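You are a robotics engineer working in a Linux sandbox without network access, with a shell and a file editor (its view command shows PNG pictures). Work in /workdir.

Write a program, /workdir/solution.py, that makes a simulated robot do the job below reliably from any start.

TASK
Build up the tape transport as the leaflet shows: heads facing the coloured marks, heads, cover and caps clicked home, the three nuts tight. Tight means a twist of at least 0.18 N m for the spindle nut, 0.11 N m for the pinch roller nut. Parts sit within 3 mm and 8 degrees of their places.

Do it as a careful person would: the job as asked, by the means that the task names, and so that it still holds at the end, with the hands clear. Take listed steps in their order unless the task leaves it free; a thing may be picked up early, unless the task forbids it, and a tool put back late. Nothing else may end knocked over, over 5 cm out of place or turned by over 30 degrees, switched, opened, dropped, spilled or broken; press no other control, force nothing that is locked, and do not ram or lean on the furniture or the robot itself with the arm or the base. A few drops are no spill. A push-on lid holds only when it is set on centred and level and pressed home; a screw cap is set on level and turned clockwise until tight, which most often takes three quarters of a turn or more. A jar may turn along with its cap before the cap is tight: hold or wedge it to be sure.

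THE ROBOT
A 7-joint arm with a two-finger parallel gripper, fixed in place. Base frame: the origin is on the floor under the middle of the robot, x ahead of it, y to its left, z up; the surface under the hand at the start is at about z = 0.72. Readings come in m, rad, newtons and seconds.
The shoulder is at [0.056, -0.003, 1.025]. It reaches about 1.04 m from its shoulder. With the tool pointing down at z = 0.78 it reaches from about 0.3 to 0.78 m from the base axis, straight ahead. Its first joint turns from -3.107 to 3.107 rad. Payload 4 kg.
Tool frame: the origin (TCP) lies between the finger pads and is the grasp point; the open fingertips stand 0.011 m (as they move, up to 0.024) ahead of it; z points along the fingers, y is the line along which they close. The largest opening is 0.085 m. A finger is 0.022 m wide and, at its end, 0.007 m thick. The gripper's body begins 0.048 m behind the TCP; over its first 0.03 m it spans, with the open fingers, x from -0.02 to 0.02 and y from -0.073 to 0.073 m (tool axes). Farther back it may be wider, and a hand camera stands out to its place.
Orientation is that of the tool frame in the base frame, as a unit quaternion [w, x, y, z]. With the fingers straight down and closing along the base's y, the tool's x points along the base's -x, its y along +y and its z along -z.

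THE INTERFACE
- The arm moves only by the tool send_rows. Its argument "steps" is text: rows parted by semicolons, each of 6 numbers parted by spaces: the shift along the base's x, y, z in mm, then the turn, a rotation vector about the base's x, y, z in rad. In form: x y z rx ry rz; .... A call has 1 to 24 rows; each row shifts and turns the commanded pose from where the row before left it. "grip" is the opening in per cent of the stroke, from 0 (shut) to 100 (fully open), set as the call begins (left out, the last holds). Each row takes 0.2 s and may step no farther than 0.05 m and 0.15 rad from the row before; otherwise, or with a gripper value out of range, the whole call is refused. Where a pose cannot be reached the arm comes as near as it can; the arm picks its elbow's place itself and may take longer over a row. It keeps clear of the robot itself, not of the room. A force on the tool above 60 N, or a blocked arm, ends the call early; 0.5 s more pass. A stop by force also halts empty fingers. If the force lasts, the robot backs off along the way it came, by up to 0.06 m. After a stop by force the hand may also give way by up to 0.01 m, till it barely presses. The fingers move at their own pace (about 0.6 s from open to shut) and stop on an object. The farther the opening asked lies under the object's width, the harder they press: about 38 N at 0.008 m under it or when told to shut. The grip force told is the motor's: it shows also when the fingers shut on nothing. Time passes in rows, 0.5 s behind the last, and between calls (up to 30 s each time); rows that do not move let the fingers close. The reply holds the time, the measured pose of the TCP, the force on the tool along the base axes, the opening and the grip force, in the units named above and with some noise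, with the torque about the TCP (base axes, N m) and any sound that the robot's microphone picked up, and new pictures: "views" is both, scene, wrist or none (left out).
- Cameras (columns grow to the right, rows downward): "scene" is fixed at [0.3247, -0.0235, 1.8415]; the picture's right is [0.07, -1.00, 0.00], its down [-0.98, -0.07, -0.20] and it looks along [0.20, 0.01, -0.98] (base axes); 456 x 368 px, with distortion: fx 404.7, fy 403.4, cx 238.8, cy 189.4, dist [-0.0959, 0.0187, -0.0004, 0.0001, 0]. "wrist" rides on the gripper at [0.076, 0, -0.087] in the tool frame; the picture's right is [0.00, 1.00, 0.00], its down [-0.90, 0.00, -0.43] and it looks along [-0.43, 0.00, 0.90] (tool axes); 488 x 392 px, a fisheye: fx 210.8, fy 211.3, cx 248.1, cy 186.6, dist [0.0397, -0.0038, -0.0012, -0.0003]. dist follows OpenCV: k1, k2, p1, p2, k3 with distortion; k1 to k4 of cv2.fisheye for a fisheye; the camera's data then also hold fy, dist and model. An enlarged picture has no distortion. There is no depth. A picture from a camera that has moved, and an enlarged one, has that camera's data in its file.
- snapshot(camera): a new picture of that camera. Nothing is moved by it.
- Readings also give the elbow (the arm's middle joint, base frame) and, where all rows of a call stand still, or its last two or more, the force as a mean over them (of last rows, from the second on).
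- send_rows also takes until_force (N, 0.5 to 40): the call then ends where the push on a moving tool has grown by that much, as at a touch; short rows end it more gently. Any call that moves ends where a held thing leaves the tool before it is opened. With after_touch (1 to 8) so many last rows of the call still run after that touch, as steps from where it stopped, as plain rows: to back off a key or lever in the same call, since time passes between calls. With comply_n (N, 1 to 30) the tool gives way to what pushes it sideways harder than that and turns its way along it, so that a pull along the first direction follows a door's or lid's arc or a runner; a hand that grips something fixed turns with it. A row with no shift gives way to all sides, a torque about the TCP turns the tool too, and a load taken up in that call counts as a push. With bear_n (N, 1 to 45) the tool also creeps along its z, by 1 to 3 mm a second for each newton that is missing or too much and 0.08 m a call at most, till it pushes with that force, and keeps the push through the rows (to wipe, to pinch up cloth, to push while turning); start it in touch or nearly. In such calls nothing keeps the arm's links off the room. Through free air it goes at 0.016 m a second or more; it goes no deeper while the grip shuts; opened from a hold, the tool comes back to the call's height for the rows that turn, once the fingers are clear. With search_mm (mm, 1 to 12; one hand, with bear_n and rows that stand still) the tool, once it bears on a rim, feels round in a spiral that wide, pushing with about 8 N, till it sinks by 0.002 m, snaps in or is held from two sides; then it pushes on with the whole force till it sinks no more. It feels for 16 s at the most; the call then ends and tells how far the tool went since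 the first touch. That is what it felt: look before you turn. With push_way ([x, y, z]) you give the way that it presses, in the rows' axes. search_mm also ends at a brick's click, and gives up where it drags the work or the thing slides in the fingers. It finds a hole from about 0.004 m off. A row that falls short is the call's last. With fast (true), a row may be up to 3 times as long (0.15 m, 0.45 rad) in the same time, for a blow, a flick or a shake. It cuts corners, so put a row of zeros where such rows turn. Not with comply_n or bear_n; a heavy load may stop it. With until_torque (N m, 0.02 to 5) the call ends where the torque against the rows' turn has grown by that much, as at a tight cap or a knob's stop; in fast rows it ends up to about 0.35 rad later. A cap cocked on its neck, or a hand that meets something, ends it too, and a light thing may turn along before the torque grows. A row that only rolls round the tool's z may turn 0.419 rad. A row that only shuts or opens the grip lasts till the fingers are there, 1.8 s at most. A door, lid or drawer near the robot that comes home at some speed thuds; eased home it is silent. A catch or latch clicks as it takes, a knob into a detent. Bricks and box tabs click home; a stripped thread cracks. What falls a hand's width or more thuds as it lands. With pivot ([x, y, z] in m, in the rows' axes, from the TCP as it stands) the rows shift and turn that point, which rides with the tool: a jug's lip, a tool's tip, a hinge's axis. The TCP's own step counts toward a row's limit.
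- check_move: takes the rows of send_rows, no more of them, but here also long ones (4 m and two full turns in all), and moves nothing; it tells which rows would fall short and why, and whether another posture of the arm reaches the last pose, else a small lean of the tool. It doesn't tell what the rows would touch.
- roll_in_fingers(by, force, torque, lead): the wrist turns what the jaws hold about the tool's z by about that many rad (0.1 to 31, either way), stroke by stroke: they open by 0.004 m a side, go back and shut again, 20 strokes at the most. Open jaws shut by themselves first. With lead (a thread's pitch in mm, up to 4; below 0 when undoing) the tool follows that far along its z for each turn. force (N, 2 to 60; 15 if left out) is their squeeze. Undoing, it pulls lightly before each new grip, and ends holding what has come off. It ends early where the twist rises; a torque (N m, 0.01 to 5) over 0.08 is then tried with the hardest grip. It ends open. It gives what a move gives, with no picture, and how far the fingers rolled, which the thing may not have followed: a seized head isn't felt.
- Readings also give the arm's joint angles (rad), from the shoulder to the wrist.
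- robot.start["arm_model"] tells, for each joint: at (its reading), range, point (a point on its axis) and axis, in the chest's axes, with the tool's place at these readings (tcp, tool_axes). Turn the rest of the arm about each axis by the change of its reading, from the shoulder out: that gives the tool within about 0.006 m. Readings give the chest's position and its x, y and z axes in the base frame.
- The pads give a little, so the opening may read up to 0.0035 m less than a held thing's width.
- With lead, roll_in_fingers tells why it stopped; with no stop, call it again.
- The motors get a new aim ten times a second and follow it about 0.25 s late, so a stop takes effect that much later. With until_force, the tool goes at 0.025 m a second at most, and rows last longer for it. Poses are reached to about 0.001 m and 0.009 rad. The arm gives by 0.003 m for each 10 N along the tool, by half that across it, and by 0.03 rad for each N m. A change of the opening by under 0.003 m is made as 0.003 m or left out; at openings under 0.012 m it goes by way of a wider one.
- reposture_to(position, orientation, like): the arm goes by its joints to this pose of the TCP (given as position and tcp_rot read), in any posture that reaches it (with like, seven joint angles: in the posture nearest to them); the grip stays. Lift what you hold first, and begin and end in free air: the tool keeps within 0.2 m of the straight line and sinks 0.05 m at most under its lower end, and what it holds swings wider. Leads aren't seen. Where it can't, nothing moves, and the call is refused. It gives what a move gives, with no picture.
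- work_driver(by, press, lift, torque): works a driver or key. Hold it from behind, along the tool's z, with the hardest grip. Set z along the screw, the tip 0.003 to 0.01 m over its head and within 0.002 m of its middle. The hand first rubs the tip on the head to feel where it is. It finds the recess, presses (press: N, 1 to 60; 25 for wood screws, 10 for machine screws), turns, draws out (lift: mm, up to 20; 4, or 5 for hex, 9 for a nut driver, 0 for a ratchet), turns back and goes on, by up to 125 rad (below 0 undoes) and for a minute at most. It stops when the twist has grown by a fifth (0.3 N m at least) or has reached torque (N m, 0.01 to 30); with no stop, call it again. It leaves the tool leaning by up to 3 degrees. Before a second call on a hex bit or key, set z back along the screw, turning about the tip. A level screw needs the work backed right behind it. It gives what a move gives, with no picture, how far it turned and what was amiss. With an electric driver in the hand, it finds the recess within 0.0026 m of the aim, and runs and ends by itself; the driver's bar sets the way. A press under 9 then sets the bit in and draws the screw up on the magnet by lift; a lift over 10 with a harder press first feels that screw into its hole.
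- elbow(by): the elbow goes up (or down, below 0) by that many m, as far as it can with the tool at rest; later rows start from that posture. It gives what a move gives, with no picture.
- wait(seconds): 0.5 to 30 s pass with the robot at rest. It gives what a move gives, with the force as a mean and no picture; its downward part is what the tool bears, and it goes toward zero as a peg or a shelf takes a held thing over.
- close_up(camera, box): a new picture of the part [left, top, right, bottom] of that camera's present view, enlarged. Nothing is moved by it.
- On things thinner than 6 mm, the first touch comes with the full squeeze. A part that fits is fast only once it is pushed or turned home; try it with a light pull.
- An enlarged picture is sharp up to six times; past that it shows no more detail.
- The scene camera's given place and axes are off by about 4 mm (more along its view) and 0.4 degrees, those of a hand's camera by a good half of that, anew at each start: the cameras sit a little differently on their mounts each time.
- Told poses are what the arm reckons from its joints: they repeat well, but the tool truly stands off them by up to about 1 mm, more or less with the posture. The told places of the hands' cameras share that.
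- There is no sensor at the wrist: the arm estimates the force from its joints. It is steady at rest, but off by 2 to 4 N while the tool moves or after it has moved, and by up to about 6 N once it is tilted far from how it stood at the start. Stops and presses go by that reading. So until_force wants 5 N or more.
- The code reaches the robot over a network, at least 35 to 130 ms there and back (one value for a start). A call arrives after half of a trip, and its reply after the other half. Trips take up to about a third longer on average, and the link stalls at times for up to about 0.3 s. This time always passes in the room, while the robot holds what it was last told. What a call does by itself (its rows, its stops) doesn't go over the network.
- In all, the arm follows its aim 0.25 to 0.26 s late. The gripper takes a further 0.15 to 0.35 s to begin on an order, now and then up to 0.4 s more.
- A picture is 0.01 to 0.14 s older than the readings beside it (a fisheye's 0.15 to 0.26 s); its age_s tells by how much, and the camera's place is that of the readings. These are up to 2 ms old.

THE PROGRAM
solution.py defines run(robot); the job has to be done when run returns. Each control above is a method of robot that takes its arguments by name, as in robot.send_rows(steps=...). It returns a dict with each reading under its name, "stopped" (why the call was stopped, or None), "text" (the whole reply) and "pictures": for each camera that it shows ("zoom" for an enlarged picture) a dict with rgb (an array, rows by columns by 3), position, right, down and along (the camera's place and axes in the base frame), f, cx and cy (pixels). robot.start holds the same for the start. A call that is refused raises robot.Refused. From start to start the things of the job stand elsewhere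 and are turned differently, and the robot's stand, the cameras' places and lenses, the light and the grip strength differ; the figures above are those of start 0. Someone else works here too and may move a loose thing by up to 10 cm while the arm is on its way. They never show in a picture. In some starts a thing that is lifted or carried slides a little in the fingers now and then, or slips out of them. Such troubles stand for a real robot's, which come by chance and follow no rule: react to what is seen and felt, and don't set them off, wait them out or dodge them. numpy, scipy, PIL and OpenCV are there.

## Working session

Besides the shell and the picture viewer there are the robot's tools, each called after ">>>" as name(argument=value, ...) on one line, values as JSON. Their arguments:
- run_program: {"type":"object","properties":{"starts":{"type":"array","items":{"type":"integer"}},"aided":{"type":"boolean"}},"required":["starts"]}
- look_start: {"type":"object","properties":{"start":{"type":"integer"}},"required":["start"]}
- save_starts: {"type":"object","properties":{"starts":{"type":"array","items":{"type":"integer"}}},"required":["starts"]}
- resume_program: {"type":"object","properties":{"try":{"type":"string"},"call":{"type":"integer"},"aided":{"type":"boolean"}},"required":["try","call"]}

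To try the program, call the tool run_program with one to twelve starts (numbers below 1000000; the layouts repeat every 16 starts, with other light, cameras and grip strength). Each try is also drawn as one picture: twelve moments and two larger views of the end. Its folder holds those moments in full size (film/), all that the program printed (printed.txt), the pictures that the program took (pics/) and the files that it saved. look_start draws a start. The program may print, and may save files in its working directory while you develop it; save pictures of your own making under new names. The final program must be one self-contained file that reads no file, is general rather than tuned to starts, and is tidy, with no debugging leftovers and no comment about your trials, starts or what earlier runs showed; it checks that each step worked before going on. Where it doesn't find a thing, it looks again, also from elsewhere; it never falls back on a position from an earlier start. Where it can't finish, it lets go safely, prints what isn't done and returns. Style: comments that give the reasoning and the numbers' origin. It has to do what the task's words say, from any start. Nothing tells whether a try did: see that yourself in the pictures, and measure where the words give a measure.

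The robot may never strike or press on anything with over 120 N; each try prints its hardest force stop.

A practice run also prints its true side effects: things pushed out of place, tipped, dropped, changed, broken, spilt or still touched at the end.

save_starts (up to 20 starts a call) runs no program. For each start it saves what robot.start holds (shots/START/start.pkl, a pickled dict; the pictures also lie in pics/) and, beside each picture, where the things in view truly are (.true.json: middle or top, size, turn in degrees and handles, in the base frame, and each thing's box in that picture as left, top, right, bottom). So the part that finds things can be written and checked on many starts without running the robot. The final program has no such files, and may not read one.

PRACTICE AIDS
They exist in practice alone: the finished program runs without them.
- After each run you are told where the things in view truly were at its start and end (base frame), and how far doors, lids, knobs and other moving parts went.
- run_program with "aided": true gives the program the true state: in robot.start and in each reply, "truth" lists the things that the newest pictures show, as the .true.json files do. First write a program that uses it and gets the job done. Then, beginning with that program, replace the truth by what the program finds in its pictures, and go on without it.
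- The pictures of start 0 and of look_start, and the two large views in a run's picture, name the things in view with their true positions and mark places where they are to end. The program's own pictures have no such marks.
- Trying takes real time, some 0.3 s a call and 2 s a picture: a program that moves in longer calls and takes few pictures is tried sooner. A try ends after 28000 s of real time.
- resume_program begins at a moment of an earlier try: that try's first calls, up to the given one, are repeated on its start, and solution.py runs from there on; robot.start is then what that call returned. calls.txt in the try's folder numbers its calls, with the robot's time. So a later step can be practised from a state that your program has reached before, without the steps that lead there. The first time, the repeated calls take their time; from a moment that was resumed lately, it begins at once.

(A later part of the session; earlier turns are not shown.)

```bash
cd /workdir; ls dev; wc -l dev/m_*.py; cat solution.py
```

```text
__pycache__
base.py
build.py
collect.py
data.py
deck.pkl
deck2.pkl
devsol.sh
drv.py
eyes.pkl
head.txt
lg.sh
m_arm.py
m_bench.py
m_find.py
m_fit.py
m_geom.py
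m_kinds.py
m_model.py
m_plan.py
m_view.py
m_work.py
meas_deck.py
meas_deck2.py
meas_parts.py
meas_parts2.py
measure.py
mess.py
ortho.py
sheet.py
t_big.py
t_cand.py
t_chain.py
t_class.py
t_class2.py
t_col.py
t_cov.py
t_cov2.py
t_crops.py
t_deck.py
t_drop.py
t_edges.py
t_find.py
t_flip.py
t_hand.py
t_headmodel.py
t_held.py
t_held2.py
t_held3.py
t_ins.py
t_insp.py
t_mosaic.py
t_plan.py
t_rob.py
t_runinsp.py
t_sum.py
tap.py
  140 dev/m_arm.py
  160 dev/m_bench.py
  335 dev/m_find.py
  105 dev/m_fit.py
  170 dev/m_geom.py
  161 dev/m_kinds.py
  124 dev/m_model.py
  208 dev/m_plan.py
   93 dev/m_view.py
  352 dev/m_work.py
 1848 total
import sys; sys.path.insert(0,'/workdir/dev')
import mess
def run(robot):
    mess.run(robot)
```

```bash
cd /workdir/dev; cat build.py; cat head.txt; cat m_geom.py m_view.py m_model.py
```

```text
"""joins the modules into /workdir/solution.py"""
import re,sys
head=open('/workdir/dev/head.txt').read()
body=[]
for m in 'geom view model arm fit bench kinds find plan work'.split():
    s=open(f'/workdir/dev/m_{m}.py').read()
    s=re.sub(r'^(from \S+ import .*|import \S+)\n','',s,flags=re.M).strip('\n')
    body.append(s)
open(sys.argv[1] if len(sys.argv)>1 else '/workdir/solution.py','w').write(head+'\n'+'\n\n\n'.join(body)+'\n')
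"""Builds up the tape transport in the leaflet's order.

Everything is measured with the hand's camera, by fitting known outlines to enlarged pictures: first the deck and the
camera's own mount, then each part just before it is taken, and again in the fingers over its place. A part that can't
be taken as it has to be fitted is put down on the deck's plate and taken anew. Fitting goes by feel and by the clicks.
"""
import collections
import functools
import itertools

import cv2
import numpy as np
from scipy import sparse
from scipy.spatial import cKDTree
from scipy.spatial.transform import Rotation
import collections
import copy
import functools
import itertools

import numpy as np
import cv2
from scipy.spatial.transform import Rotation

MM = 0.001
UP = np.array([0.0, 0.0, 1.0])


# ---------------------------------------------------------------- geometry

def turn(vector):
    return Rotation.from_rotvec(vector).as_matrix()


def turn_vector(matrix):
    return Rotation.from_matrix(matrix).as_rotvec()


def unit(v):
    return v / np.maximum(np.linalg.norm(v, axis=-1, keepdims=True), 1e-12)


def angle(a, b):
    return float(np.arccos(np.clip(unit(a) @ unit(b), -1, 1)))


def swing(a, b):
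    """The least turn that takes direction a to direction b."""
    axis = np.cross(a, b)
    if np.linalg.norm(axis) < 1e-9:
        axis = np.cross(a, np.roll(a, 1) + [0.1, 0.2, 0.3])
    return turn(unit(axis) * angle(a, b))


class Pose:
    """A rigid placement: points go by R, then by p."""

    def __init__(self, R=np.eye(3), p=(0, 0, 0)):
        self.R, self.p = np.array(R, float), np.array(p, float)

    def __mul__(self, other):
        return Pose(self.R @ other.R, self(other.p))

    def __call__(self, points):
        return np.asarray(points) @ self.R.T + self.p

    def inverse(self):
        return Pose(self.R.T, -self.R.T @ self.p)

    def shifted(self, by):
        return Pose(self.R, self.p + by)

    def nudged(self, step):
        """Shifted by step[:3] and turned about its own origin by step[3:]."""
        return Pose(turn(step[3:]) @ self.R, self.p + step[:3])

    @property
    def z(self):
        return self.R[:, 2]


class Shape:
    """A thing as convex solids, which hide what is behind them, and the edges that show in a picture.

    It is described in mm and kept in m. Edges are sampled every `step` mm.
    """

    def __init__(self, step=2.0):
        self.step = step
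        self.points, self.tangents = np.zeros((0, 3)), np.zeros((0, 3))
        self.solids = []      # each: outward normals, offsets
        self.bounds = []      # each solid's least and greatest corner
        self.barrels = []     # x, y, radius, z from, z to: their outline depends on the view

    def add(self, points, tangents):
        self.points = np.vstack([self.points, points * MM])
        self.tangents = np.vstack([self.tangents, np.broadcast_to(tangents, points.shape)])

    def line(self, a, b):
        a, b = np.array(a, float), np.array(b, float)
        n = max(1, int(np.linalg.norm(b - a) / self.step + 0.23))
        self.add(a + np.outer((np.arange(n) + 0.5) / n, b - a), unit(b - a))

    def loop(self, corners):
        for a, b in zip(corners, np.roll(corners, 1, 0)):
            self.line(a, b)

    def rect(self, x0, x1, y0, y1, z):
        self.loop([(x0, y0, z), (x1, y0, z), (x1, y1, z), (x0, y1, z)])

    def ring(self, r, z, x=0, y=0):
        a = np.linspace(0, 2 * np.pi, max(8, int(2 * np.pi * r / self.step)), endpoint=False)
        self.add(np.c_[x + r * np.cos(a), y + r * np.sin(a), z + 0 * a], np.c_[-np.sin(a), np.cos(a), 0 * a])

    def prism(self, outline, z0, z1):
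        """A solid without edges over a convex, anticlockwise outline."""
        outline = np.array(outline, float)
        side = unit(np.roll(outline, -1, 0) - outline)
        normals = np.vstack([np.c_[side[:, 1], -side[:, 0], 0 * side[:, 0]], UP, -UP])
        offsets = np.r_[np.sum(normals[:-2, :2] * outline, 1), z1, -z0]
        self.solids.append((normals, offsets * MM))
        self.bounds.append((np.r_[outline.min(0), z0] * MM, np.r_[outline.max(0), z1] * MM))

    def block(self, x0, x1, y0, y1, z0, z1):
        self.prism([(x0, y0), (x1, y0), (x1, y1), (x0, y1)], z0, z1)

    def box(self, x0, x1, y0, y1, z0, z1):
        self.block(x0, x1, y0, y1, z0, z1)
        self.rect(x0, x1, y0, y1, z0)
        self.rect(x0, x1, y0, y1, z1)
        for x in (x0, x1):
            for y in (y0, y1):
                self.line((x, y, z0), (x, y, z1))

    def barrel(self, r, z0, z1, x=0, y=0, rings=(0, 1)):
        """An upright cylinder; rings tells which of its ends (0 lower, 1 upper) show as edges."""
        a = np.linspace(0, 2 * np.pi, 16, endpoint=False)
        self.prism(np.c_[x + r * np.cos(a), y + r * np.sin(a)], z0, z1)
        self.barrels.append(np.array([x, y, r, z0, z1]) * MM)
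        for end in rings:
            self.ring(r, (z0, z1)[end], x, y)

    def edges(self, eye):
        """All edge points and tangents for an eye at this place in the shape's frame."""
        points, tangents = [self.points], [self.tangents]
        for x, y, r, z0, z1 in self.barrels:
            n = max(1, int((z1 - z0) / (self.step * MM) + 0.23))
            z = z0 + (z1 - z0) * (np.arange(n) + 0.5) / n
            bearing = np.arctan2(eye[1] - y, eye[0] - x)
            half = np.arccos(min(1.0, r / max(np.hypot(eye[0] - x, eye[1] - y), 1e-9)))
            for a in (bearing - half, bearing + half):
                points.append(np.c_[x + r * np.cos(a) + 0 * z, y + r * np.sin(a) + 0 * z, z])
                tangents.append(np.tile(UP, (n, 1)))
        return np.vstack(points), np.vstack(tangents)

    def hides(self, points, eye, grow=-0.12 * MM):
        """Which of the points have one of the solids, grown by this much, between them and the eye."""
        hidden = np.zeros(len(points), bool)
        for normals, offsets in self.solids:
            here = points @ normals.T - offsets - grow
            rate = (normals @ eye - offsets - grow) - here
            at = -here / np.where(np.abs(rate) < 1e-12, 1e-12, rate)
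            enter = np.where(rate < 0, at, 0).max(1)
            leave = np.where(rate >= 0, at, 1).min(1)
            hidden |= np.maximum(enter, 0) < np.minimum(leave, 1)
        return hidden

    def gaps(self, centres, radii, limit):
        """For each solid, its least gap to each set of balls (3, balls, sets), up to the limit; too small off a corner."""
        least = np.full((len(self.solids), centres.shape[2]), limit)
        lowest, highest = (centres - radii[:, None]).min(1), (centres + radii[:, None]).max(1)
        for row, (normals, offsets), (low, high) in zip(least, self.solids, self.bounds):
            sets = np.flatnonzero(np.all((lowest < high[:, None] + limit) & (highest > low[:, None] - limit), 0))
            if not len(sets):
                continue
            points = centres[..., sets]
            rough = np.linalg.norm(points - np.clip(points, low[:, None, None], high[:, None, None]), axis=0)
            near = rough - radii[:, None] < limit
            distance = (normals @ points[:, near] - offsets[:, None]).max(0)
            rough[near] = np.where(distance > 0, np.maximum(distance, rough[near]), distance)
            row[sets] = np.minimum((rough - radii[:, None]).min(0), limit)
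        return least

    def gap(self, centres, radii):
        return self.gaps(centres.T[..., None], radii, 0.04).min()
from m_geom import *


# ---------------------------------------------------------------- pictures and fitting

def camera_pose(picture):
    """The told pose of a picture's camera: x right, y down, z along the view."""
    axes = np.array([picture["right"], picture["down"], picture["along"]], float).T
    return Pose(Rotation.from_matrix(axes).as_matrix(), picture["position"])


class View:
    """An enlarged (so undistorted) picture, its camera, and the things known to stand in the way."""

    def __init__(self, picture, camera, screens=()):
        self.rgb = np.ascontiguousarray(picture["rgb"])
        self.camera = camera
        self.f, self.centre = picture["f"], np.array([picture["cx"], picture["cy"]])
        self.screens = list(screens)
        self.tensors = {}

    def project(self, points):
        c = (points - self.camera.p) @ self.camera.R
        return c[..., :2] / np.maximum(c[..., 2:], 1e-3) * self.f + self.centre

    def rays(self, pixels):
        xy = (np.asarray(pixels, float) - self.centre) / self.f
        return unit(np.concatenate([xy, np.ones_like(xy[..., :1])], -1)) @ self.camera.R.T

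    def scale(self, point):
        """Pixels per metre at this point."""
        return self.f / max((point - self.camera.p) @ self.camera.z, 0.02)

    def shows(self, points, margin=3):
        uv = self.project(points)
        seen = np.all((uv > margin) & (uv < np.array(self.rgb.shape[1::-1]) - 1 - margin), 1)
        for shape, pose in self.screens:
            back = pose.inverse()
            seen[seen] = ~shape.hides(back(points[seen]), back(self.camera.p), 0.5 * MM)
        return seen

    def tensor(self, blur):
        """Colour gradients of the log picture (the hand's shadow scales brightness), as a double-angle vector."""
        if blur not in self.tensors:
            self.tensors[blur] = edge_tensor(np.log(self.rgb.astype(np.float32) + 12), blur)
        return self.tensors[blur]


def edge_tensor(image, blur):
    smooth = cv2.GaussianBlur(image, (0, 0), blur)
    gx, gy = (cv2.Sobel(smooth, cv2.CV_32F, dx, 1 - dx) * (blur / 3.2) for dx in (1, 0))
    return np.dstack([(gx * gx - gy * gy).mean(2), 2 * (gx * gy).mean(2)])


def sample(image, pixels):
    pixels = np.asarray(pixels, np.float32)
    flat = pixels.reshape(-1, 1, 2) if pixels.ndim == 2 else pixels
    out = cv2.remap(image, flat, None, cv2.INTER_LINEAR, borderMode=cv2.BORDER_REPLICATE)
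    return out.reshape(pixels.shape[:-1] + image.shape[2:])


def outline(shape, pose, view):
    """The edge points of a placed shape that this view shows: indices, places, pixels, normals in the picture."""
    eye = pose.inverse()(view.camera.p)
    points, tangents = shape.edges(eye)
    index = np.flatnonzero(~shape.hides(points, eye))
    index = index[view.shows(pose(points[index]))]
    world = pose(points[index])
    uv = view.project(world)
    along = view.project(world + 1e-4 * tangents[index] @ pose.R.T) - uv
    # An edge that points at the camera has no direction in the picture.
    keep = np.linalg.norm(along, axis=1) > 0.25e-4 * view.scale(pose.p)
    along = unit(along[keep])
    return index[keep], world[keep], uv[keep], np.c_[-along[:, 1], along[:, 0]]


def nearest_edges(view, uv, normal, reach):
    """For each point the offset (px) along its normal to the likeliest edge within reach, and that edge's quality."""
    blur = 1.2 if reach < 9 else 2.0
    s = np.arange(-np.ceil(reach) - 1, np.ceil(reach) + 2)
    grid = uv[:, None] + s[None, :, None] * normal[:, None]
    side = np.c_[normal[:, 1], -normal[:, 0]][:, None] * 2 * blur
    tensor = sum(sample(view.tensor(blur), grid + k * side) for k in (-1, 0, 1)) / 3
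    double = np.c_[normal[:, 0] ** 2 - normal[:, 1] ** 2, 2 * normal[:, 0] * normal[:, 1]]
    aligned = np.einsum("nsk,nk->ns", tensor, double)
    # The step in log brightness, less what runs more than some 20 degrees askew.
    step = np.sqrt(np.maximum(3 * aligned - 2 * np.linalg.norm(tensor, axis=2), 0))
    left, mid, right = step[:, :-2], step[:, 1:-1], step[:, 2:]
    quality = np.where((mid >= left) & (mid > right), mid ** 2 / (mid ** 2 + 0.05 ** 2), 0)
    best = np.argmax(quality * (1 + 0.15 * np.log(mid + 0.05)) * np.exp(-(s[1:-1] / reach) ** 2), 1)
    pick = (np.arange(len(uv)), best)
    fine = 0.5 * (left[pick] - right[pick]) / np.minimum(left[pick] - 2 * mid[pick] + right[pick], -1e-9)
    return s[1:-1][best] + np.clip(fine, -0.5, 0.5), quality[pick]
from m_view import *


# ---------------------------------------------------------------- the kit
# All sizes are in mm and were measured by fitting these outlines to close pictures.
# Deck frame: origin in the middle of its plate, x from the coloured marks to the reels, z up.

BLOCK_TOP = 8.0
SLOTS = {"erase head": (-56, 52), "record head": (-56, 22), "play head": (-56, -8)}
COVER_PLACE = (-56, 22)
GUIDE_POSTS = [(-50, 124), (-36, -126)]
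PINCH_POST = (-74, -70)
SPINDLES = [(52, 82), (52, -82)]
COLLAR_TOP = 4.0
GUIDE_TOP, PINCH_TOP, SPINDLE_TOP, PIN_TOP = 27.5, 29.0, 31.0, 22.0
BOARD_LEVEL, DESK_LEVEL = -40.0, -52.0
HOLDER = (98, 132, -346, -200)


def deck_shape():
    s = Shape(2.5)
    s.block(-105, 105, -150, 150, BOARD_LEVEL, 0)
    s.rect(22.8, 37.2, -18.15, 18.15, 0)
    for side in (-1, 1):
        s.block(-107, 107, *sorted((side * 150, side * 160)), BOARD_LEVEL, 1)
        s.line((-105, side * 150.1, 0.9), (105, side * 150.1, 0.9))
        s.barrel(3, BLOCK_TOP, PIN_TOP - 1, -56, 22 + side * 50.5, rings=())
        s.ring(1.9, PIN_TOP, -56, 22 + side * 50.5)
    s.block(-76, -36, -36, 80, 0, BLOCK_TOP)
    s.rect(-76, -36, -36, 80, BLOCK_TOP)
    for x, y in SLOTS.values():
        s.rect(x - 3.25, x + 3.25, y - 6.25, y + 6.25, BLOCK_TOP)
        s.rect(-88.13, -79.87, y - 12.2, y + 12.2, 0)
    for x, y in SPINDLES:
        s.ring(40.1, 0, x, y)
    posts = [(at, 8, 3, GUIDE_TOP) for at in GUIDE_POSTS] + [(at, 12, 4, SPINDLE_TOP) for at in SPINDLES]
    for at, collar, radius, top in posts + [(PINCH_POST, 9, 3, PINCH_TOP), ((-51, -70), 6, 3, 19.5)]:
        s.barrel(collar - 0.07, 0, 2.8, *at, rings=(0,))
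        s.barrel(radius, 2.8, top - 1, *at, rings=())
        s.ring(radius - 1.05, top, *at)
    return s


def board_shape():
    """The work board with its slotted head rest, in the deck's frame."""
    s = Shape(6)
    s.block(-120, 200, -380, 380, DESK_LEVEL, BOARD_LEVEL)
    s.rect(-120, 200, -380, 380, BOARD_LEVEL)
    s.block(*HOLDER, BOARD_LEVEL, BOARD_LEVEL + 10)
    s.rect(*HOLDER, BOARD_LEVEL + 10)
    return s


def ground(x, y):
    """The level of the plate, the board or the desk at these places (deck frame, m)."""
    def within(x0, x1, y0, y1):
        return (x > x0 * MM) & (x < x1 * MM) & (y > y0 * MM) & (y < y1 * MM)

    return MM * np.select([within(-76, -36, -36, 80), within(-106, 106, -160, 160), within(*HOLDER), within(-120, 200, -380, 380)],
                          [BLOCK_TOP, 0, BOARD_LEVEL + 10, BOARD_LEVEL], DESK_LEVEL)


def slab(*sides):
    s = Shape(8)
    s.box(*sides)
    return s


DECK, BOARD = deck_shape(), board_shape()
DESK = slab(-900, 900, -1500, 1500, DESK_LEVEL - 50, DESK_LEVEL)
LEAFLET = slab(0, 60, -205, 205, 0, 320)
LEAFLET_ON_DECK = Pose(turn([0, np.radians(35), 0]), np.array([220, 0, DESK_LEVEL]) * MM)


# ---------------------------------------------------------------- the hand

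PAD_HALF, PAD_THICK, PAD_LENGTH = 11 * MM, 8 * MM, 37.5 * MM
STROKE = 0.085


def tip_ahead(opening):
    """How far the fingertips stand ahead of the TCP: they swing on a link of 57.5 mm, 11 mm ahead when open."""
    return np.sqrt(0.0575 ** 2 - (opening / 2 - 0.0057) ** 2) - 0.033


def hand_balls(opening):
    """The hand as balls in the tool frame (x, y, z, radius), fine at the fingertips and coarse behind."""
    half, tip = opening / 2 / MM, tip_ahead(opening) / MM
    balls = []

    def bar(xs, a, b, radius, n):
        for x in xs:
            for y, z in np.linspace(a, b, n):
                balls.extend([(x, y, z, radius), (x, -y, z, radius)])

    for y in (half + 1, half + 4, half + 7):
        bar(np.linspace(-10, 10, 7), (y, tip - 1), (y, tip - 1), 1, 1)
    bar((-9, -3, 3, 9), (half + 2, tip - 4), (half + 2, tip - 36), 2, 9)
    bar((-9, -3, 3, 9), (half + 6, tip - 4), (half + 6, tip - 36), 2, 9)
    bar((-3, 3), (half + 8, tip - 22), (half + 25.5, tip - 51), 6, 6)
    bar((-13, 0, 13), (half + 7.5, tip - 44.5), (13.2, -77.5), 7, 7)
    knuckle = 0.8 * (1 - opening / STROKE)
    outer = (30.6 + 31.5 * np.cos(knuckle) + 4.1 * np.sin(knuckle), -83.5 + 31.5 * np.sin(knuckle) - 4.1 * np.cos(knuckle))
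    bar((-7, 7), (half + 25.5, tip - 51), outer, 8, 6)
    bar((0,), (20, -88), (45, -85), 20, 2)
    balls += [(0, 0, z, 45) for z in range(-115, -320, -25)]
    # The hand camera on its bracket, and the housing on the wrist above it.
    bar((82,), (10, -102), (10, -102), 22, 1)
    bar((55,), (8, -118), (8, -118), 18, 1)
    bar((66,), (22, -168), (22, -168), 28, 1)
    bar((-44,), (8, -98), (8, -118), 22, 2)
    return np.array(balls) * MM


def finger_shape(opening):
    """What the fingers hide from the hand's camera, in the tool frame."""
    s, half, tip = Shape(), opening / 2 / MM, tip_ahead(opening) / MM
    for side in (-1, 1):
        s.block(-11, 11, *sorted((side * (half + 0.5), side * (half + 8))), tip - 37.5, tip)
        s.block(-9, 9, *sorted((side * (half + 8), side * (half + 32))), tip - 60, tip - 15)
        s.block(-20, 20, *sorted((side * min(half, 0.6 * half + 5), side * 73)), tip - 55, tip - 39)
        s.block(-20, 20, *sorted((side * 5, side * 73)), -85, tip - 55)
    s.block(-38, 38, -45, 45, -150, -66)
    return s
```

```bash
cd /workdir/dev; cat m_arm.py m_fit.py m_bench.py
```

```text
from m_model import *


# ---------------------------------------------------------------- the arm

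DOWN = np.diag([-1.0, 1.0, -1.0])
STILL = np.zeros(6)


class Setback(Exception):
    """A step didn't go as planned; the caller looks again and retries."""


class GivenUp(Exception):
    """Retrying hasn't helped."""


class Arm:
    """Moves the tool and tells which poses it can take."""

    def __init__(self, robot):
        self.robot = robot
        model = robot.start["arm_model"]
        joints = np.array(model["point"])
        self.shoulder = np.array(robot.start["chest position"]) + joints[1] + [0, -joints[1][1], 0]
        self.upper, self.fore, self.hand = np.linalg.norm(np.diff([*joints[1:6:2], model["tcp"]], axis=0), axis=1)
        self.heard = ""
        self.note(robot.start)

    def note(self, reply):
        w, x, y, z = reply["tcp_rot"]
        self.reply = reply
        self.pose = Pose(Rotation.from_quat([x, y, z, w]).as_matrix(), reply["position"])
        self.aim = self.pose      # the commanded pose, from which rows count, as far as it is known
        self.opening = reply["gripper_width"]
        self.force = np.array(reply.get("mean force", reply["contact_force"]))
        self.heard += reply["text"]
        return reply

    def call(self, control, **arguments):
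        try:
            return self.note(getattr(self.robot, control)(**arguments))
        except self.robot.Refused as refusal:
            raise Setback(f"the robot refused a move ({refusal})") from None

    def posture(self, position, direction):
        """For an elbow-up arm with the tool along this direction: the wrist's distance, its twist, its bend and its bending axis."""
        span = position - self.hand * direction - self.shoulder
        distance = np.linalg.norm(span, axis=-1, keepdims=True)
        out = span / distance
        dip = np.arccos(np.clip((self.fore ** 2 + distance ** 2 - self.upper ** 2) / (2 * self.fore * distance), -1, 1))
        forearm = out * np.cos(dip) - unit(UP - out * out[..., 2:]) * np.sin(dip)
        axis, hinge = unit(np.cross(forearm, direction)), np.cross(UP, out)
        twist = np.arctan2(np.sum(np.cross(axis, hinge) * forearm, -1), np.sum(axis * hinge, -1))
        return distance[..., 0], twist, np.arccos(np.clip(np.sum(forearm * direction, -1), -1, 1)), axis

    def roll(self, R, position):
        """The last joint's angle in that posture."""
        axis = self.posture(position, R[..., 2])[3]
        return np.arctan2(np.sum(np.cross(axis, R[..., 1]) * R[..., 2], -1), -np.sum(axis * R[..., 1], -1))

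    def reaches(self, R, position, spare=0.0):
        """Within reach, with the elbow and the wrist clear of their straight positions and stops (2.04 and 3.05 rad)."""
        distance, twist, bend, _ = self.posture(position, R[..., 2])
        return ((distance < self.upper + self.fore - 0.012 - spare) & (distance > 0.27) & (bend > 0.4) & (bend < 1.9)
                & (np.abs(twist) < 1.6) & (np.abs(self.roll(R, position)) < 2.55))

    def joints(self, pose):
        """The seven joint angles of the elbow-up posture."""
        distance, twist, bend, axis = self.posture(pose.p, pose.z)
        out = unit(pose.p - self.hand * pose.z - self.shoulder)
        rise = np.arccos(np.clip((self.upper ** 2 + distance ** 2 - self.fore ** 2) / (2 * self.upper * distance), -1, 1))
        shoulder = angle(UP, out) - rise
        return [np.arctan2(out[1], out[0]), shoulder, 0.0, angle(UP, turn(-axis * bend) @ pose.z) - shoulder,
                twist, bend, self.roll(pose.R, pose.p)]

    def swivel(self):
        """How far the elbow has swung aside from its highest place."""
        out = unit(self.pose.p - self.hand * self.pose.z - self.shoulder)
        elbow = np.array(self.reply["elbow"]) - self.shoulder
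        return angle(UP - out * out[2], elbow - out * (out @ elbow))

    def reposture(self, pose):
        """Goes by the joints to a pose high in free air, in the elbow-up posture that all plans assume."""
        x, y, z, w = Rotation.from_matrix(pose.R).as_quat()
        self.call("reposture_to", position=pose.p.tolist(), orientation=[w, x, y, z], like=[float(a) for a in self.joints(pose)])

    def rows(self, rows, grip=None, **options):
        """Sends rows (m, rad) in as many calls as it takes, up to the first stop."""
        if grip is not None:
            options["grip"] = float(np.clip(100 * grip / STROKE, 0, 100))
        rows = np.array(rows) * [1000, 1000, 1000, 1, 1, 1]
        for first in range(0, len(rows), 24):
            steps = "; ".join(" ".join(f"{x:.5f}" for x in row) for row in rows[first:first + 24])
            if self.call("send_rows", steps=steps, **options)["stopped"]:
                break
        return self.reply["stopped"]

    def rest(self, rows=2, **options):
        return self.follow([], rest=rows, **options)

    def follow(self, poses, step=0.035, rest=0, **options):
        """Goes through the poses on straight lines."""
        rows, last = [], self.aim
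        for pose in poses:
            row = np.r_[pose.p - last.p, turn_vector(pose.R @ last.R.T)]
            n = int(max(np.linalg.norm(row[:3]) / step, np.linalg.norm(row[3:]) / 0.145)) + 1
            rows += [row / n] * n
            last = pose
        stopped = self.rows(rows + [STILL] * rest, **options)
        # Sticking joints leave the tool half a millimetre off, now this way and now that; only what lasts is made up for.
        if not stopped and "bear_n" not in options and np.linalg.norm(last.p - self.pose.p) < 1.5 * MM:
            self.aim = Pose(self.pose.R, last.p + 0.35 * (self.pose.p - last.p))
        return stopped

    def settle(self, pose, within=0.7 * MM, tries=3):
        for _ in range(tries):
            if np.linalg.norm(pose.p - self.pose.p) < within and np.linalg.norm(turn_vector(pose.R @ self.pose.R.T)) < 0.012:
                break
            if self.follow([pose], rest=2):
                raise Setback("the hand was stopped while settling")

    def between(self, goal):
        """Poses from here to the goal that turn the last joint evenly, so that it never runs into its stop."""
        start = self.pose
        roll = self.roll(start.R, start.p)
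        roll += 2 * np.pi * np.round((self.reply["joint angles"][6] - roll) / (2 * np.pi))
        end = self.roll(goal.R, goal.p)
        n = int(max(np.linalg.norm(goal.p - start.p) / 0.03, (abs(end - roll) + angle(start.z, goal.z)) / 0.135)) + 1
        poses = []
        for share in np.arange(1, n) / n:
            position = start.p + share * (goal.p - start.p)
            z = unit(start.z + share * (goal.z - start.z))
            # A wrist that comes near to straight may flip over, so it is kept bent.
            for _ in range(20):
                if self.posture(position, z)[2] < 0.38:
                    z = turn(0.02 * unit(np.cross(UP, position))) @ z
            y = -turn(-z * (roll + share * (end - roll))) @ self.posture(position, z)[3]
            poses.append(Pose(np.c_[np.cross(y, z), y, z], position))
        return poses + [goal]
from m_arm import *


def refine(shape, pose, views, reaches, trust=(0.01, 0.3)):
    """Pulls a pose onto the edges in the views, searching within each of the reaches (m) in turn.

    trust is how far (m, rad) the first pose may be off; it holds what the pictures leave open.
    """
    first, hold = pose, np.repeat(trust, 3) ** -2.0 if len(trust) == 2 else np.array(trust) ** -2.0
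    for reach in reaches:
        off = np.r_[pose.p - first.p, turn_vector(pose.R @ first.R.T)]
        H, g = np.diag(hold), -hold * off
        for view in views:
            J, miss, weight = edge_terms(shape, pose, view, reach)
            H += J.T @ (J * weight[:, None])
            g += J.T @ (miss * weight)
        pose = pose.nudged(np.linalg.solve(H, g))
    return pose


def edge_terms(shape, pose, view, reach):
    """How each edge point moves across its edge with a nudge of the pose, how far it is off (m), and its weight."""
    _, points, uv, normal = outline(shape, pose, view)
    if not len(points):
        return np.zeros((0, 6)), np.zeros(0), np.zeros(0)
    depth = (points - view.camera.p) @ view.camera.z
    reach_px = max(1.5, reach * view.f / depth.mean())
    offset, quality = nearest_edges(view, uv, normal, reach_px)
    across = np.c_[normal, -np.sum(normal * (uv - view.centre), 1) / view.f] @ view.camera.R.T
    noise = 0.25 * MM + 0.5 * depth / view.f
    weight = quality / (1 + (offset / (0.4 * reach_px)) ** 2) / noise ** 2
    return np.c_[across, np.cross(points - pose.p, across)], offset * depth / view.f, weight


def support(shape, pose, view):
    """For each edge point that should show, how well (0 to 1) the picture has an edge there."""
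    _, _, uv, normal = outline(shape, pose, view)
    if not len(uv):
        return np.zeros(0)
    slack = max(1.0, 0.45 * MM * view.scale(pose.p))
    offset, quality = nearest_edges(view, uv, normal, 1.5 * slack)
    return quality * np.exp(-(offset / slack) ** 2)


def plan_view(view, frame, xs, ys, level):
    """The picture laid onto a level of the frame (rows along x, columns along y), and where it shows that level."""
    grid = frame(np.stack(np.broadcast_arrays(xs[:, None], ys[None, :], level), -1))
    return sample(view.rgb, view.project(grid)), view.shows(grid.reshape(-1, 3)).reshape(grid.shape[:2])


def edge_field(rgb, blur=0.8, spread=0.7):
    """Edge directions with strengths levelled, so that a faint outline counts like a bright one."""
    tensor = edge_tensor(np.log(rgb.astype(np.float32) + 12), blur)
    return cv2.GaussianBlur(tensor / (np.linalg.norm(tensor, axis=2, keepdims=True) + 0.06 ** 2), (0, 0), spread)


def stencil(cells, normal, size):
    """Edge points (in cells, as column and row) drawn as a field like edge_field's."""
    field = np.zeros((size, size, 2), np.float32)
    column, row = np.clip(np.round(cells).astype(int), 0, size - 1).T
    np.add.at(field, (row, column), np.c_[normal[:, 0] ** 2 - normal[:, 1] ** 2, 2 * normal[:, 0] * normal[:, 1]])
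    return field


def spot_deck(view, level):
    """The deck's pose from one wide view, trying every turn of its flat markings at this level."""
    cell, half = 3 * MM, 65
    middle = view.camera.p
    xs, ys = (middle[k] + np.arange(-170, 171) * cell for k in (0, 1))
    rgb, seen = plan_view(view, Pose(), xs, ys, level)
    field = edge_field(rgb) * seen[..., None].astype(np.float32)
    flat = DECK.points[:, 2] < 10 * MM
    found = []
    for yaw in np.radians(np.arange(0, 360, 2)):
        R = turn(UP * yaw)
        points, along = DECK.points[flat] @ R.T, DECK.tangents[flat] @ R.T
        match = cv2.matchTemplate(field, stencil(points[:, 1::-1] / cell + half, along[:, :2] * [-1, 1], 2 * half + 1),
                                  cv2.TM_CCORR)
        _, best, _, (column, row) = cv2.minMaxLoc(match)
        found.append((best, Pose(R, (xs[row + half], ys[column + half], level))))
    return refine(DECK, max(found, key=lambda f: f[0])[1], [view], np.array([6, 4, 3, 2]) * MM, (0.01,) * 3 + (1e-3, 1e-3, 0.1))


def fit_mount(views, deck, reaches):
    """The deck's pose, and how the hand camera truly sits against its told pose, from views with varied hand poses.

    Each view also has six unknowns of its own, as the told poses are off by some tenths of a millimetre.
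    """
    told, mount, own = [view.camera for view in views], Pose(), np.zeros((len(views), 6))
    spread = np.r_[[0.02] * 3, [0.05] * 3, [0.005] * 3, [0.01] * 3, np.tile([0.3 * MM] * 3 + [5e-4] * 3, len(views))]
    for reach in reaches:
        H, g = np.diag(spread ** -2.0), -np.r_[np.zeros(12), own.ravel()] / spread ** 2
        for i, view in enumerate(views):
            view.camera = (told[i] * mount).nudged(own[i])
            J, miss, weight = edge_terms(DECK, deck, view, reach)
            by_camera = -np.c_[J[:, :3], J[:, 3:] + np.cross(deck.p - view.camera.p, J[:, :3])]
            full = np.zeros((len(J), len(g)))
            full[:, :6], full[:, 12 + 6 * i:18 + 6 * i] = J, by_camera
            full[:, 6:12] = np.c_[by_camera[:, :3] @ told[i].R, by_camera[:, 3:] @ told[i].R]
            H += full.T @ (full * weight[:, None])
            g += full.T @ (miss * weight)
        step = np.linalg.solve(H, g)
        deck, mount = deck.nudged(step[:6]), mount.nudged(step[6:12])
        own += step[12:].reshape(-1, 6)
    return deck, mount
from m_fit import *


# ---------------------------------------------------------------- the bench: what stands where, moving and looking

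def facing(yaw, lean=(0, 0, 0)):
    """The tool pointing down, turned by yaw and then leant by a rotation vector."""
    return turn(lean) @ turn(UP * yaw) @ DOWN


class Bench:
    def __init__(self, robot):
        self.robot, self.arm = robot, Arm(robot)
        self.lens = robot.start["pictures"]["wrist"]
        self.told_camera = self.arm.pose.inverse() * camera_pose(self.lens)
        self.mount = Pose()
        self.deck = None
        self.parts = []
        self.cords = np.zeros((0, 3))
        self.white = None

    # -- room to move

    def fixtures(self):
        if self.deck is None:
            return []
        return [(DESK, self.deck), (BOARD, self.deck), (DECK, self.deck), (LEAFLET, self.deck * LEAFLET_ON_DECK)]

    def obstacles(self, but=None):
        return self.fixtures() + [(part.kind.shape, part.pose) for part in self.parts if part is not but]

    def clearance(self, balls, pose, obstacles):
        """The least gap between the balls, placed at this pose, and the obstacles."""
        centres, gap = pose(balls[:, :3]), 1.0
        for shape, place in obstacles:
            gap = min(gap, shape.gap((centres - place.p) @ place.R, balls[:, 3]))
        return gap

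    def travel(self, goal, grip=None, load=None, but=None, rest=1):
        """Goes to a pose in free air, rising over what is in the way by no more than it takes."""
        arm = self.arm
        balls = hand_balls(arm.opening if grip is None else max(grip, arm.opening))
        balls = balls if load is None else np.vstack([balls, load])
        obstacles = self.obstacles(but)
        poses = [arm.pose] + arm.between(goal)
        ends = [self.clearance(balls, pose, obstacles) for pose in (poses[0], poses[-1])]
        lifts = []
        for pose in poses:
            # Loose things stand up to 30 mm high and may have been moved, so the middle of a way is kept above that.
            away = [np.linalg.norm(pose.p - end.p) + 0.1 * np.linalg.norm(turn_vector(pose.R @ end.R.T))
                    for end in (poses[0], poses[-1])]
            wanted = min(0.014, *(gap - MM + 0.3 * d for gap, d in zip(ends, away)))
            lift = 0.0
            if self.deck is not None:
                lowest = np.min(pose(balls[:, :3])[:, 2] - balls[:, 3])
                lift = np.clip(self.deck.p[2] - 0.004 - lowest, 0, min(away))
            while lift < 0.2 and self.clearance(balls, pose.shifted(UP * lift), obstacles) < wanted:
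                lift += 0.006
            lifts.append(lift)
        padded = np.r_[0, lifts, 0]
        lifts = np.max([padded[:-2], padded[1:-1], padded[2:]], 0)
        way = [pose.shifted(UP * lift) for pose, lift in zip(poses, lifts)]
        stopped = arm.follow(way[0 if lifts[0] > 0 else 1:] + ([goal] if lifts[-1] > 0 else []), 0.045, rest, grip=grip)
        if stopped or np.linalg.norm(arm.pose.p - goal.p) > 0.012:
            raise Setback(f"the hand didn't arrive ({stopped})")
        if arm.swivel() > 0.4:
            arm.call("elbow", by=0.3)

    # -- looking

    def look(self, point, radius):
        """An enlarged picture from the hand's camera of what lies within the radius of a point."""
        lens = self.lens
        c = (self.arm.pose * self.told_camera).inverse()(point)
        corners = (c[:2] + radius * np.array([[-1, -1], [1, -1], [1, 1], [-1, 1]])) / max(c[2], 0.03)
        r = np.linalg.norm(corners, axis=1, keepdims=True)
        theta = np.arctan(r)
        bent = theta * (1 + sum(k * theta ** (2 * i + 2) for i, k in enumerate(lens["dist"][:4])))
        uv = corners / r * bent * [lens["f"], lens["fy"]] + [lens["cx"], lens["cy"]]
        uv = np.clip(uv, 0, lens["rgb"].shape[1::-1])
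        box = [int(v) for v in np.r_[np.floor(uv.min(0)), np.ceil(uv.max(0))]]
        picture = self.robot.close_up(camera="wrist", box=box)["pictures"]["zoom"]
        told = camera_pose(picture)
        view = View(picture, told * self.mount)
        view.tool = told * self.told_camera.inverse()
        view.screens = [(finger_shape(self.arm.opening), view.tool)]
        return view

    def vantage(self, point, eye, within=0.45):
        """A hand pose that has the camera at the eye and the point in free view within this angle of its axis, or None."""
        arm, outward = self.arm, unit(np.cross(eye, UP))
        turns = np.array([facing(yaw, outward * lean) for lean in np.radians([0, 15, 30, 45, -15])
                          for yaw in np.radians(np.arange(0, 360, 15))])
        places = eye - turns @ self.told_camera.p
        sight = unit(point - eye) @ turns
        # The fingers come into view 25 degrees from the tool's axis, on the side away from the camera.
        fine = arm.reaches(turns, places, 0.005) & (sight @ self.told_camera.z > np.cos(within)) & (sight[:, 0] > -0.35)
        cost = np.abs(arm.roll(turns, places) - arm.reply["joint angles"][6]) + 2 * np.linalg.norm(turns[:, :, 2] - arm.pose.z, axis=1)
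        balls, obstacles = hand_balls(STROKE), self.obstacles()
        for i in sorted(np.flatnonzero(fine), key=lambda i: cost[i])[:12]:
            if self.clearance(balls, Pose(turns[i], places[i]), obstacles) > 0.02:
                return Pose(turns[i], places[i])
        return None

    def look_from(self, point, offset, radius, grip=None):
        """Looks at a point from this offset, or from as near to it as the arm gets."""
        inward = -unit(point * [1, 1, 0])
        for pull in sorted(np.arange(-0.14, 0.3, 0.02), key=abs):
            pose = self.vantage(point, point + offset + pull * inward, 0.6)
            if pose is not None:
                self.travel(pose, grip, rest=2)
                view = self.look(point, radius)
                view.screens += self.fixtures()[2:]
                return view
        raise Setback("no place to look from")

    def find_deck(self):
        """Finds the deck from high up, then measures it and the camera's mount from five hand poses."""
        self.arm.reposture(Pose(facing(np.pi / 2), (0.5, 0, 1.03)))
        level = 0.772   # the desk is told to be at about 0.72; the plate lies 52 mm above it
        for y in (0.05, 0.3, -0.2):
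            view = self.look_from(np.array([0.55, y, level]), np.array([-0.03, 0, 0.36]), 0.33, STROKE)
            deck = spot_deck(view, level)
            if support(DECK, deck, view).mean() > 0.4:
                break
        else:
            raise Setback("the deck isn't in sight")
        self.deck, views = deck, []
        middle = deck(np.array([-25, 0, 0]) * MM)
        bearing = np.arctan2(middle[1], middle[0])
        # Half turns of the hand show the mount's error across the tool, opposite leans its error along it.
        for yaw, lean in np.radians([(90, -20), (90, 25), (180, 5), (270, 25), (270, -20)]):
            R = facing(bearing + yaw) @ turn([0, lean, 0])
            sight = R @ unit(self.told_camera.z + [0.2, 0, 0])
            self.travel(Pose(R, middle - 0.22 * sight - R @ self.told_camera.p), STROKE, rest=3)
            views.append(self.look(middle, 0.115))
        deck, self.mount = fit_mount(views, deck, np.array([9, 9, 8, 7, 6, 5, 4, 3, 2, 1.5, 1, 0.7, 0.5, 0.5]) * MM)
        if min(support(DECK, deck, view).mean() for view in views) < 0.5:
            raise Setback("the deck doesn't match its pictures")
        self.deck = Pose(swing(deck.z, UP) @ deck.R, deck.p)
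        plate = deck(np.array([(x, y, 0) for x in (-20, -10, 0, 10) for y in (-20, 0, 20)]) * MM)
        self.white = np.median(np.vstack([sample(view.rgb, view.project(plate)) for view in views]), 0)

    def overview(self, stations):
        """Views from above of the desk around these places (deck frame, mm)."""
        return [self.look_from(self.deck(np.array([x, y, BOARD_LEVEL]) * MM), np.array([-0.02, 0, 0.33]), 0.19, 0.012)
                for x, y in stations]

    def close_views(self, point, radius):
        """Three views of a thing, from directions some 30 degrees apart."""
        out = unit(point * [1, 1, 0])
        side = np.cross(UP, out)
        height = 0.17 + radius
        offsets = [height * (UP + 0.3 * side - 0.1 * out), height * (UP - 0.5 * out), height * (UP - 0.3 * side - 0.1 * out)]
        if (self.arm.pose.p - point) @ side < 0:
            offsets.reverse()
        return [self.look_from(point, offset, radius + 0.025, 0.06) for offset in offsets]


STATIONS = [(x, y) for k, y in enumerate(range(-400, 401, 200)) for x in (-200, -20, 160)[::(-1) ** k]]
```

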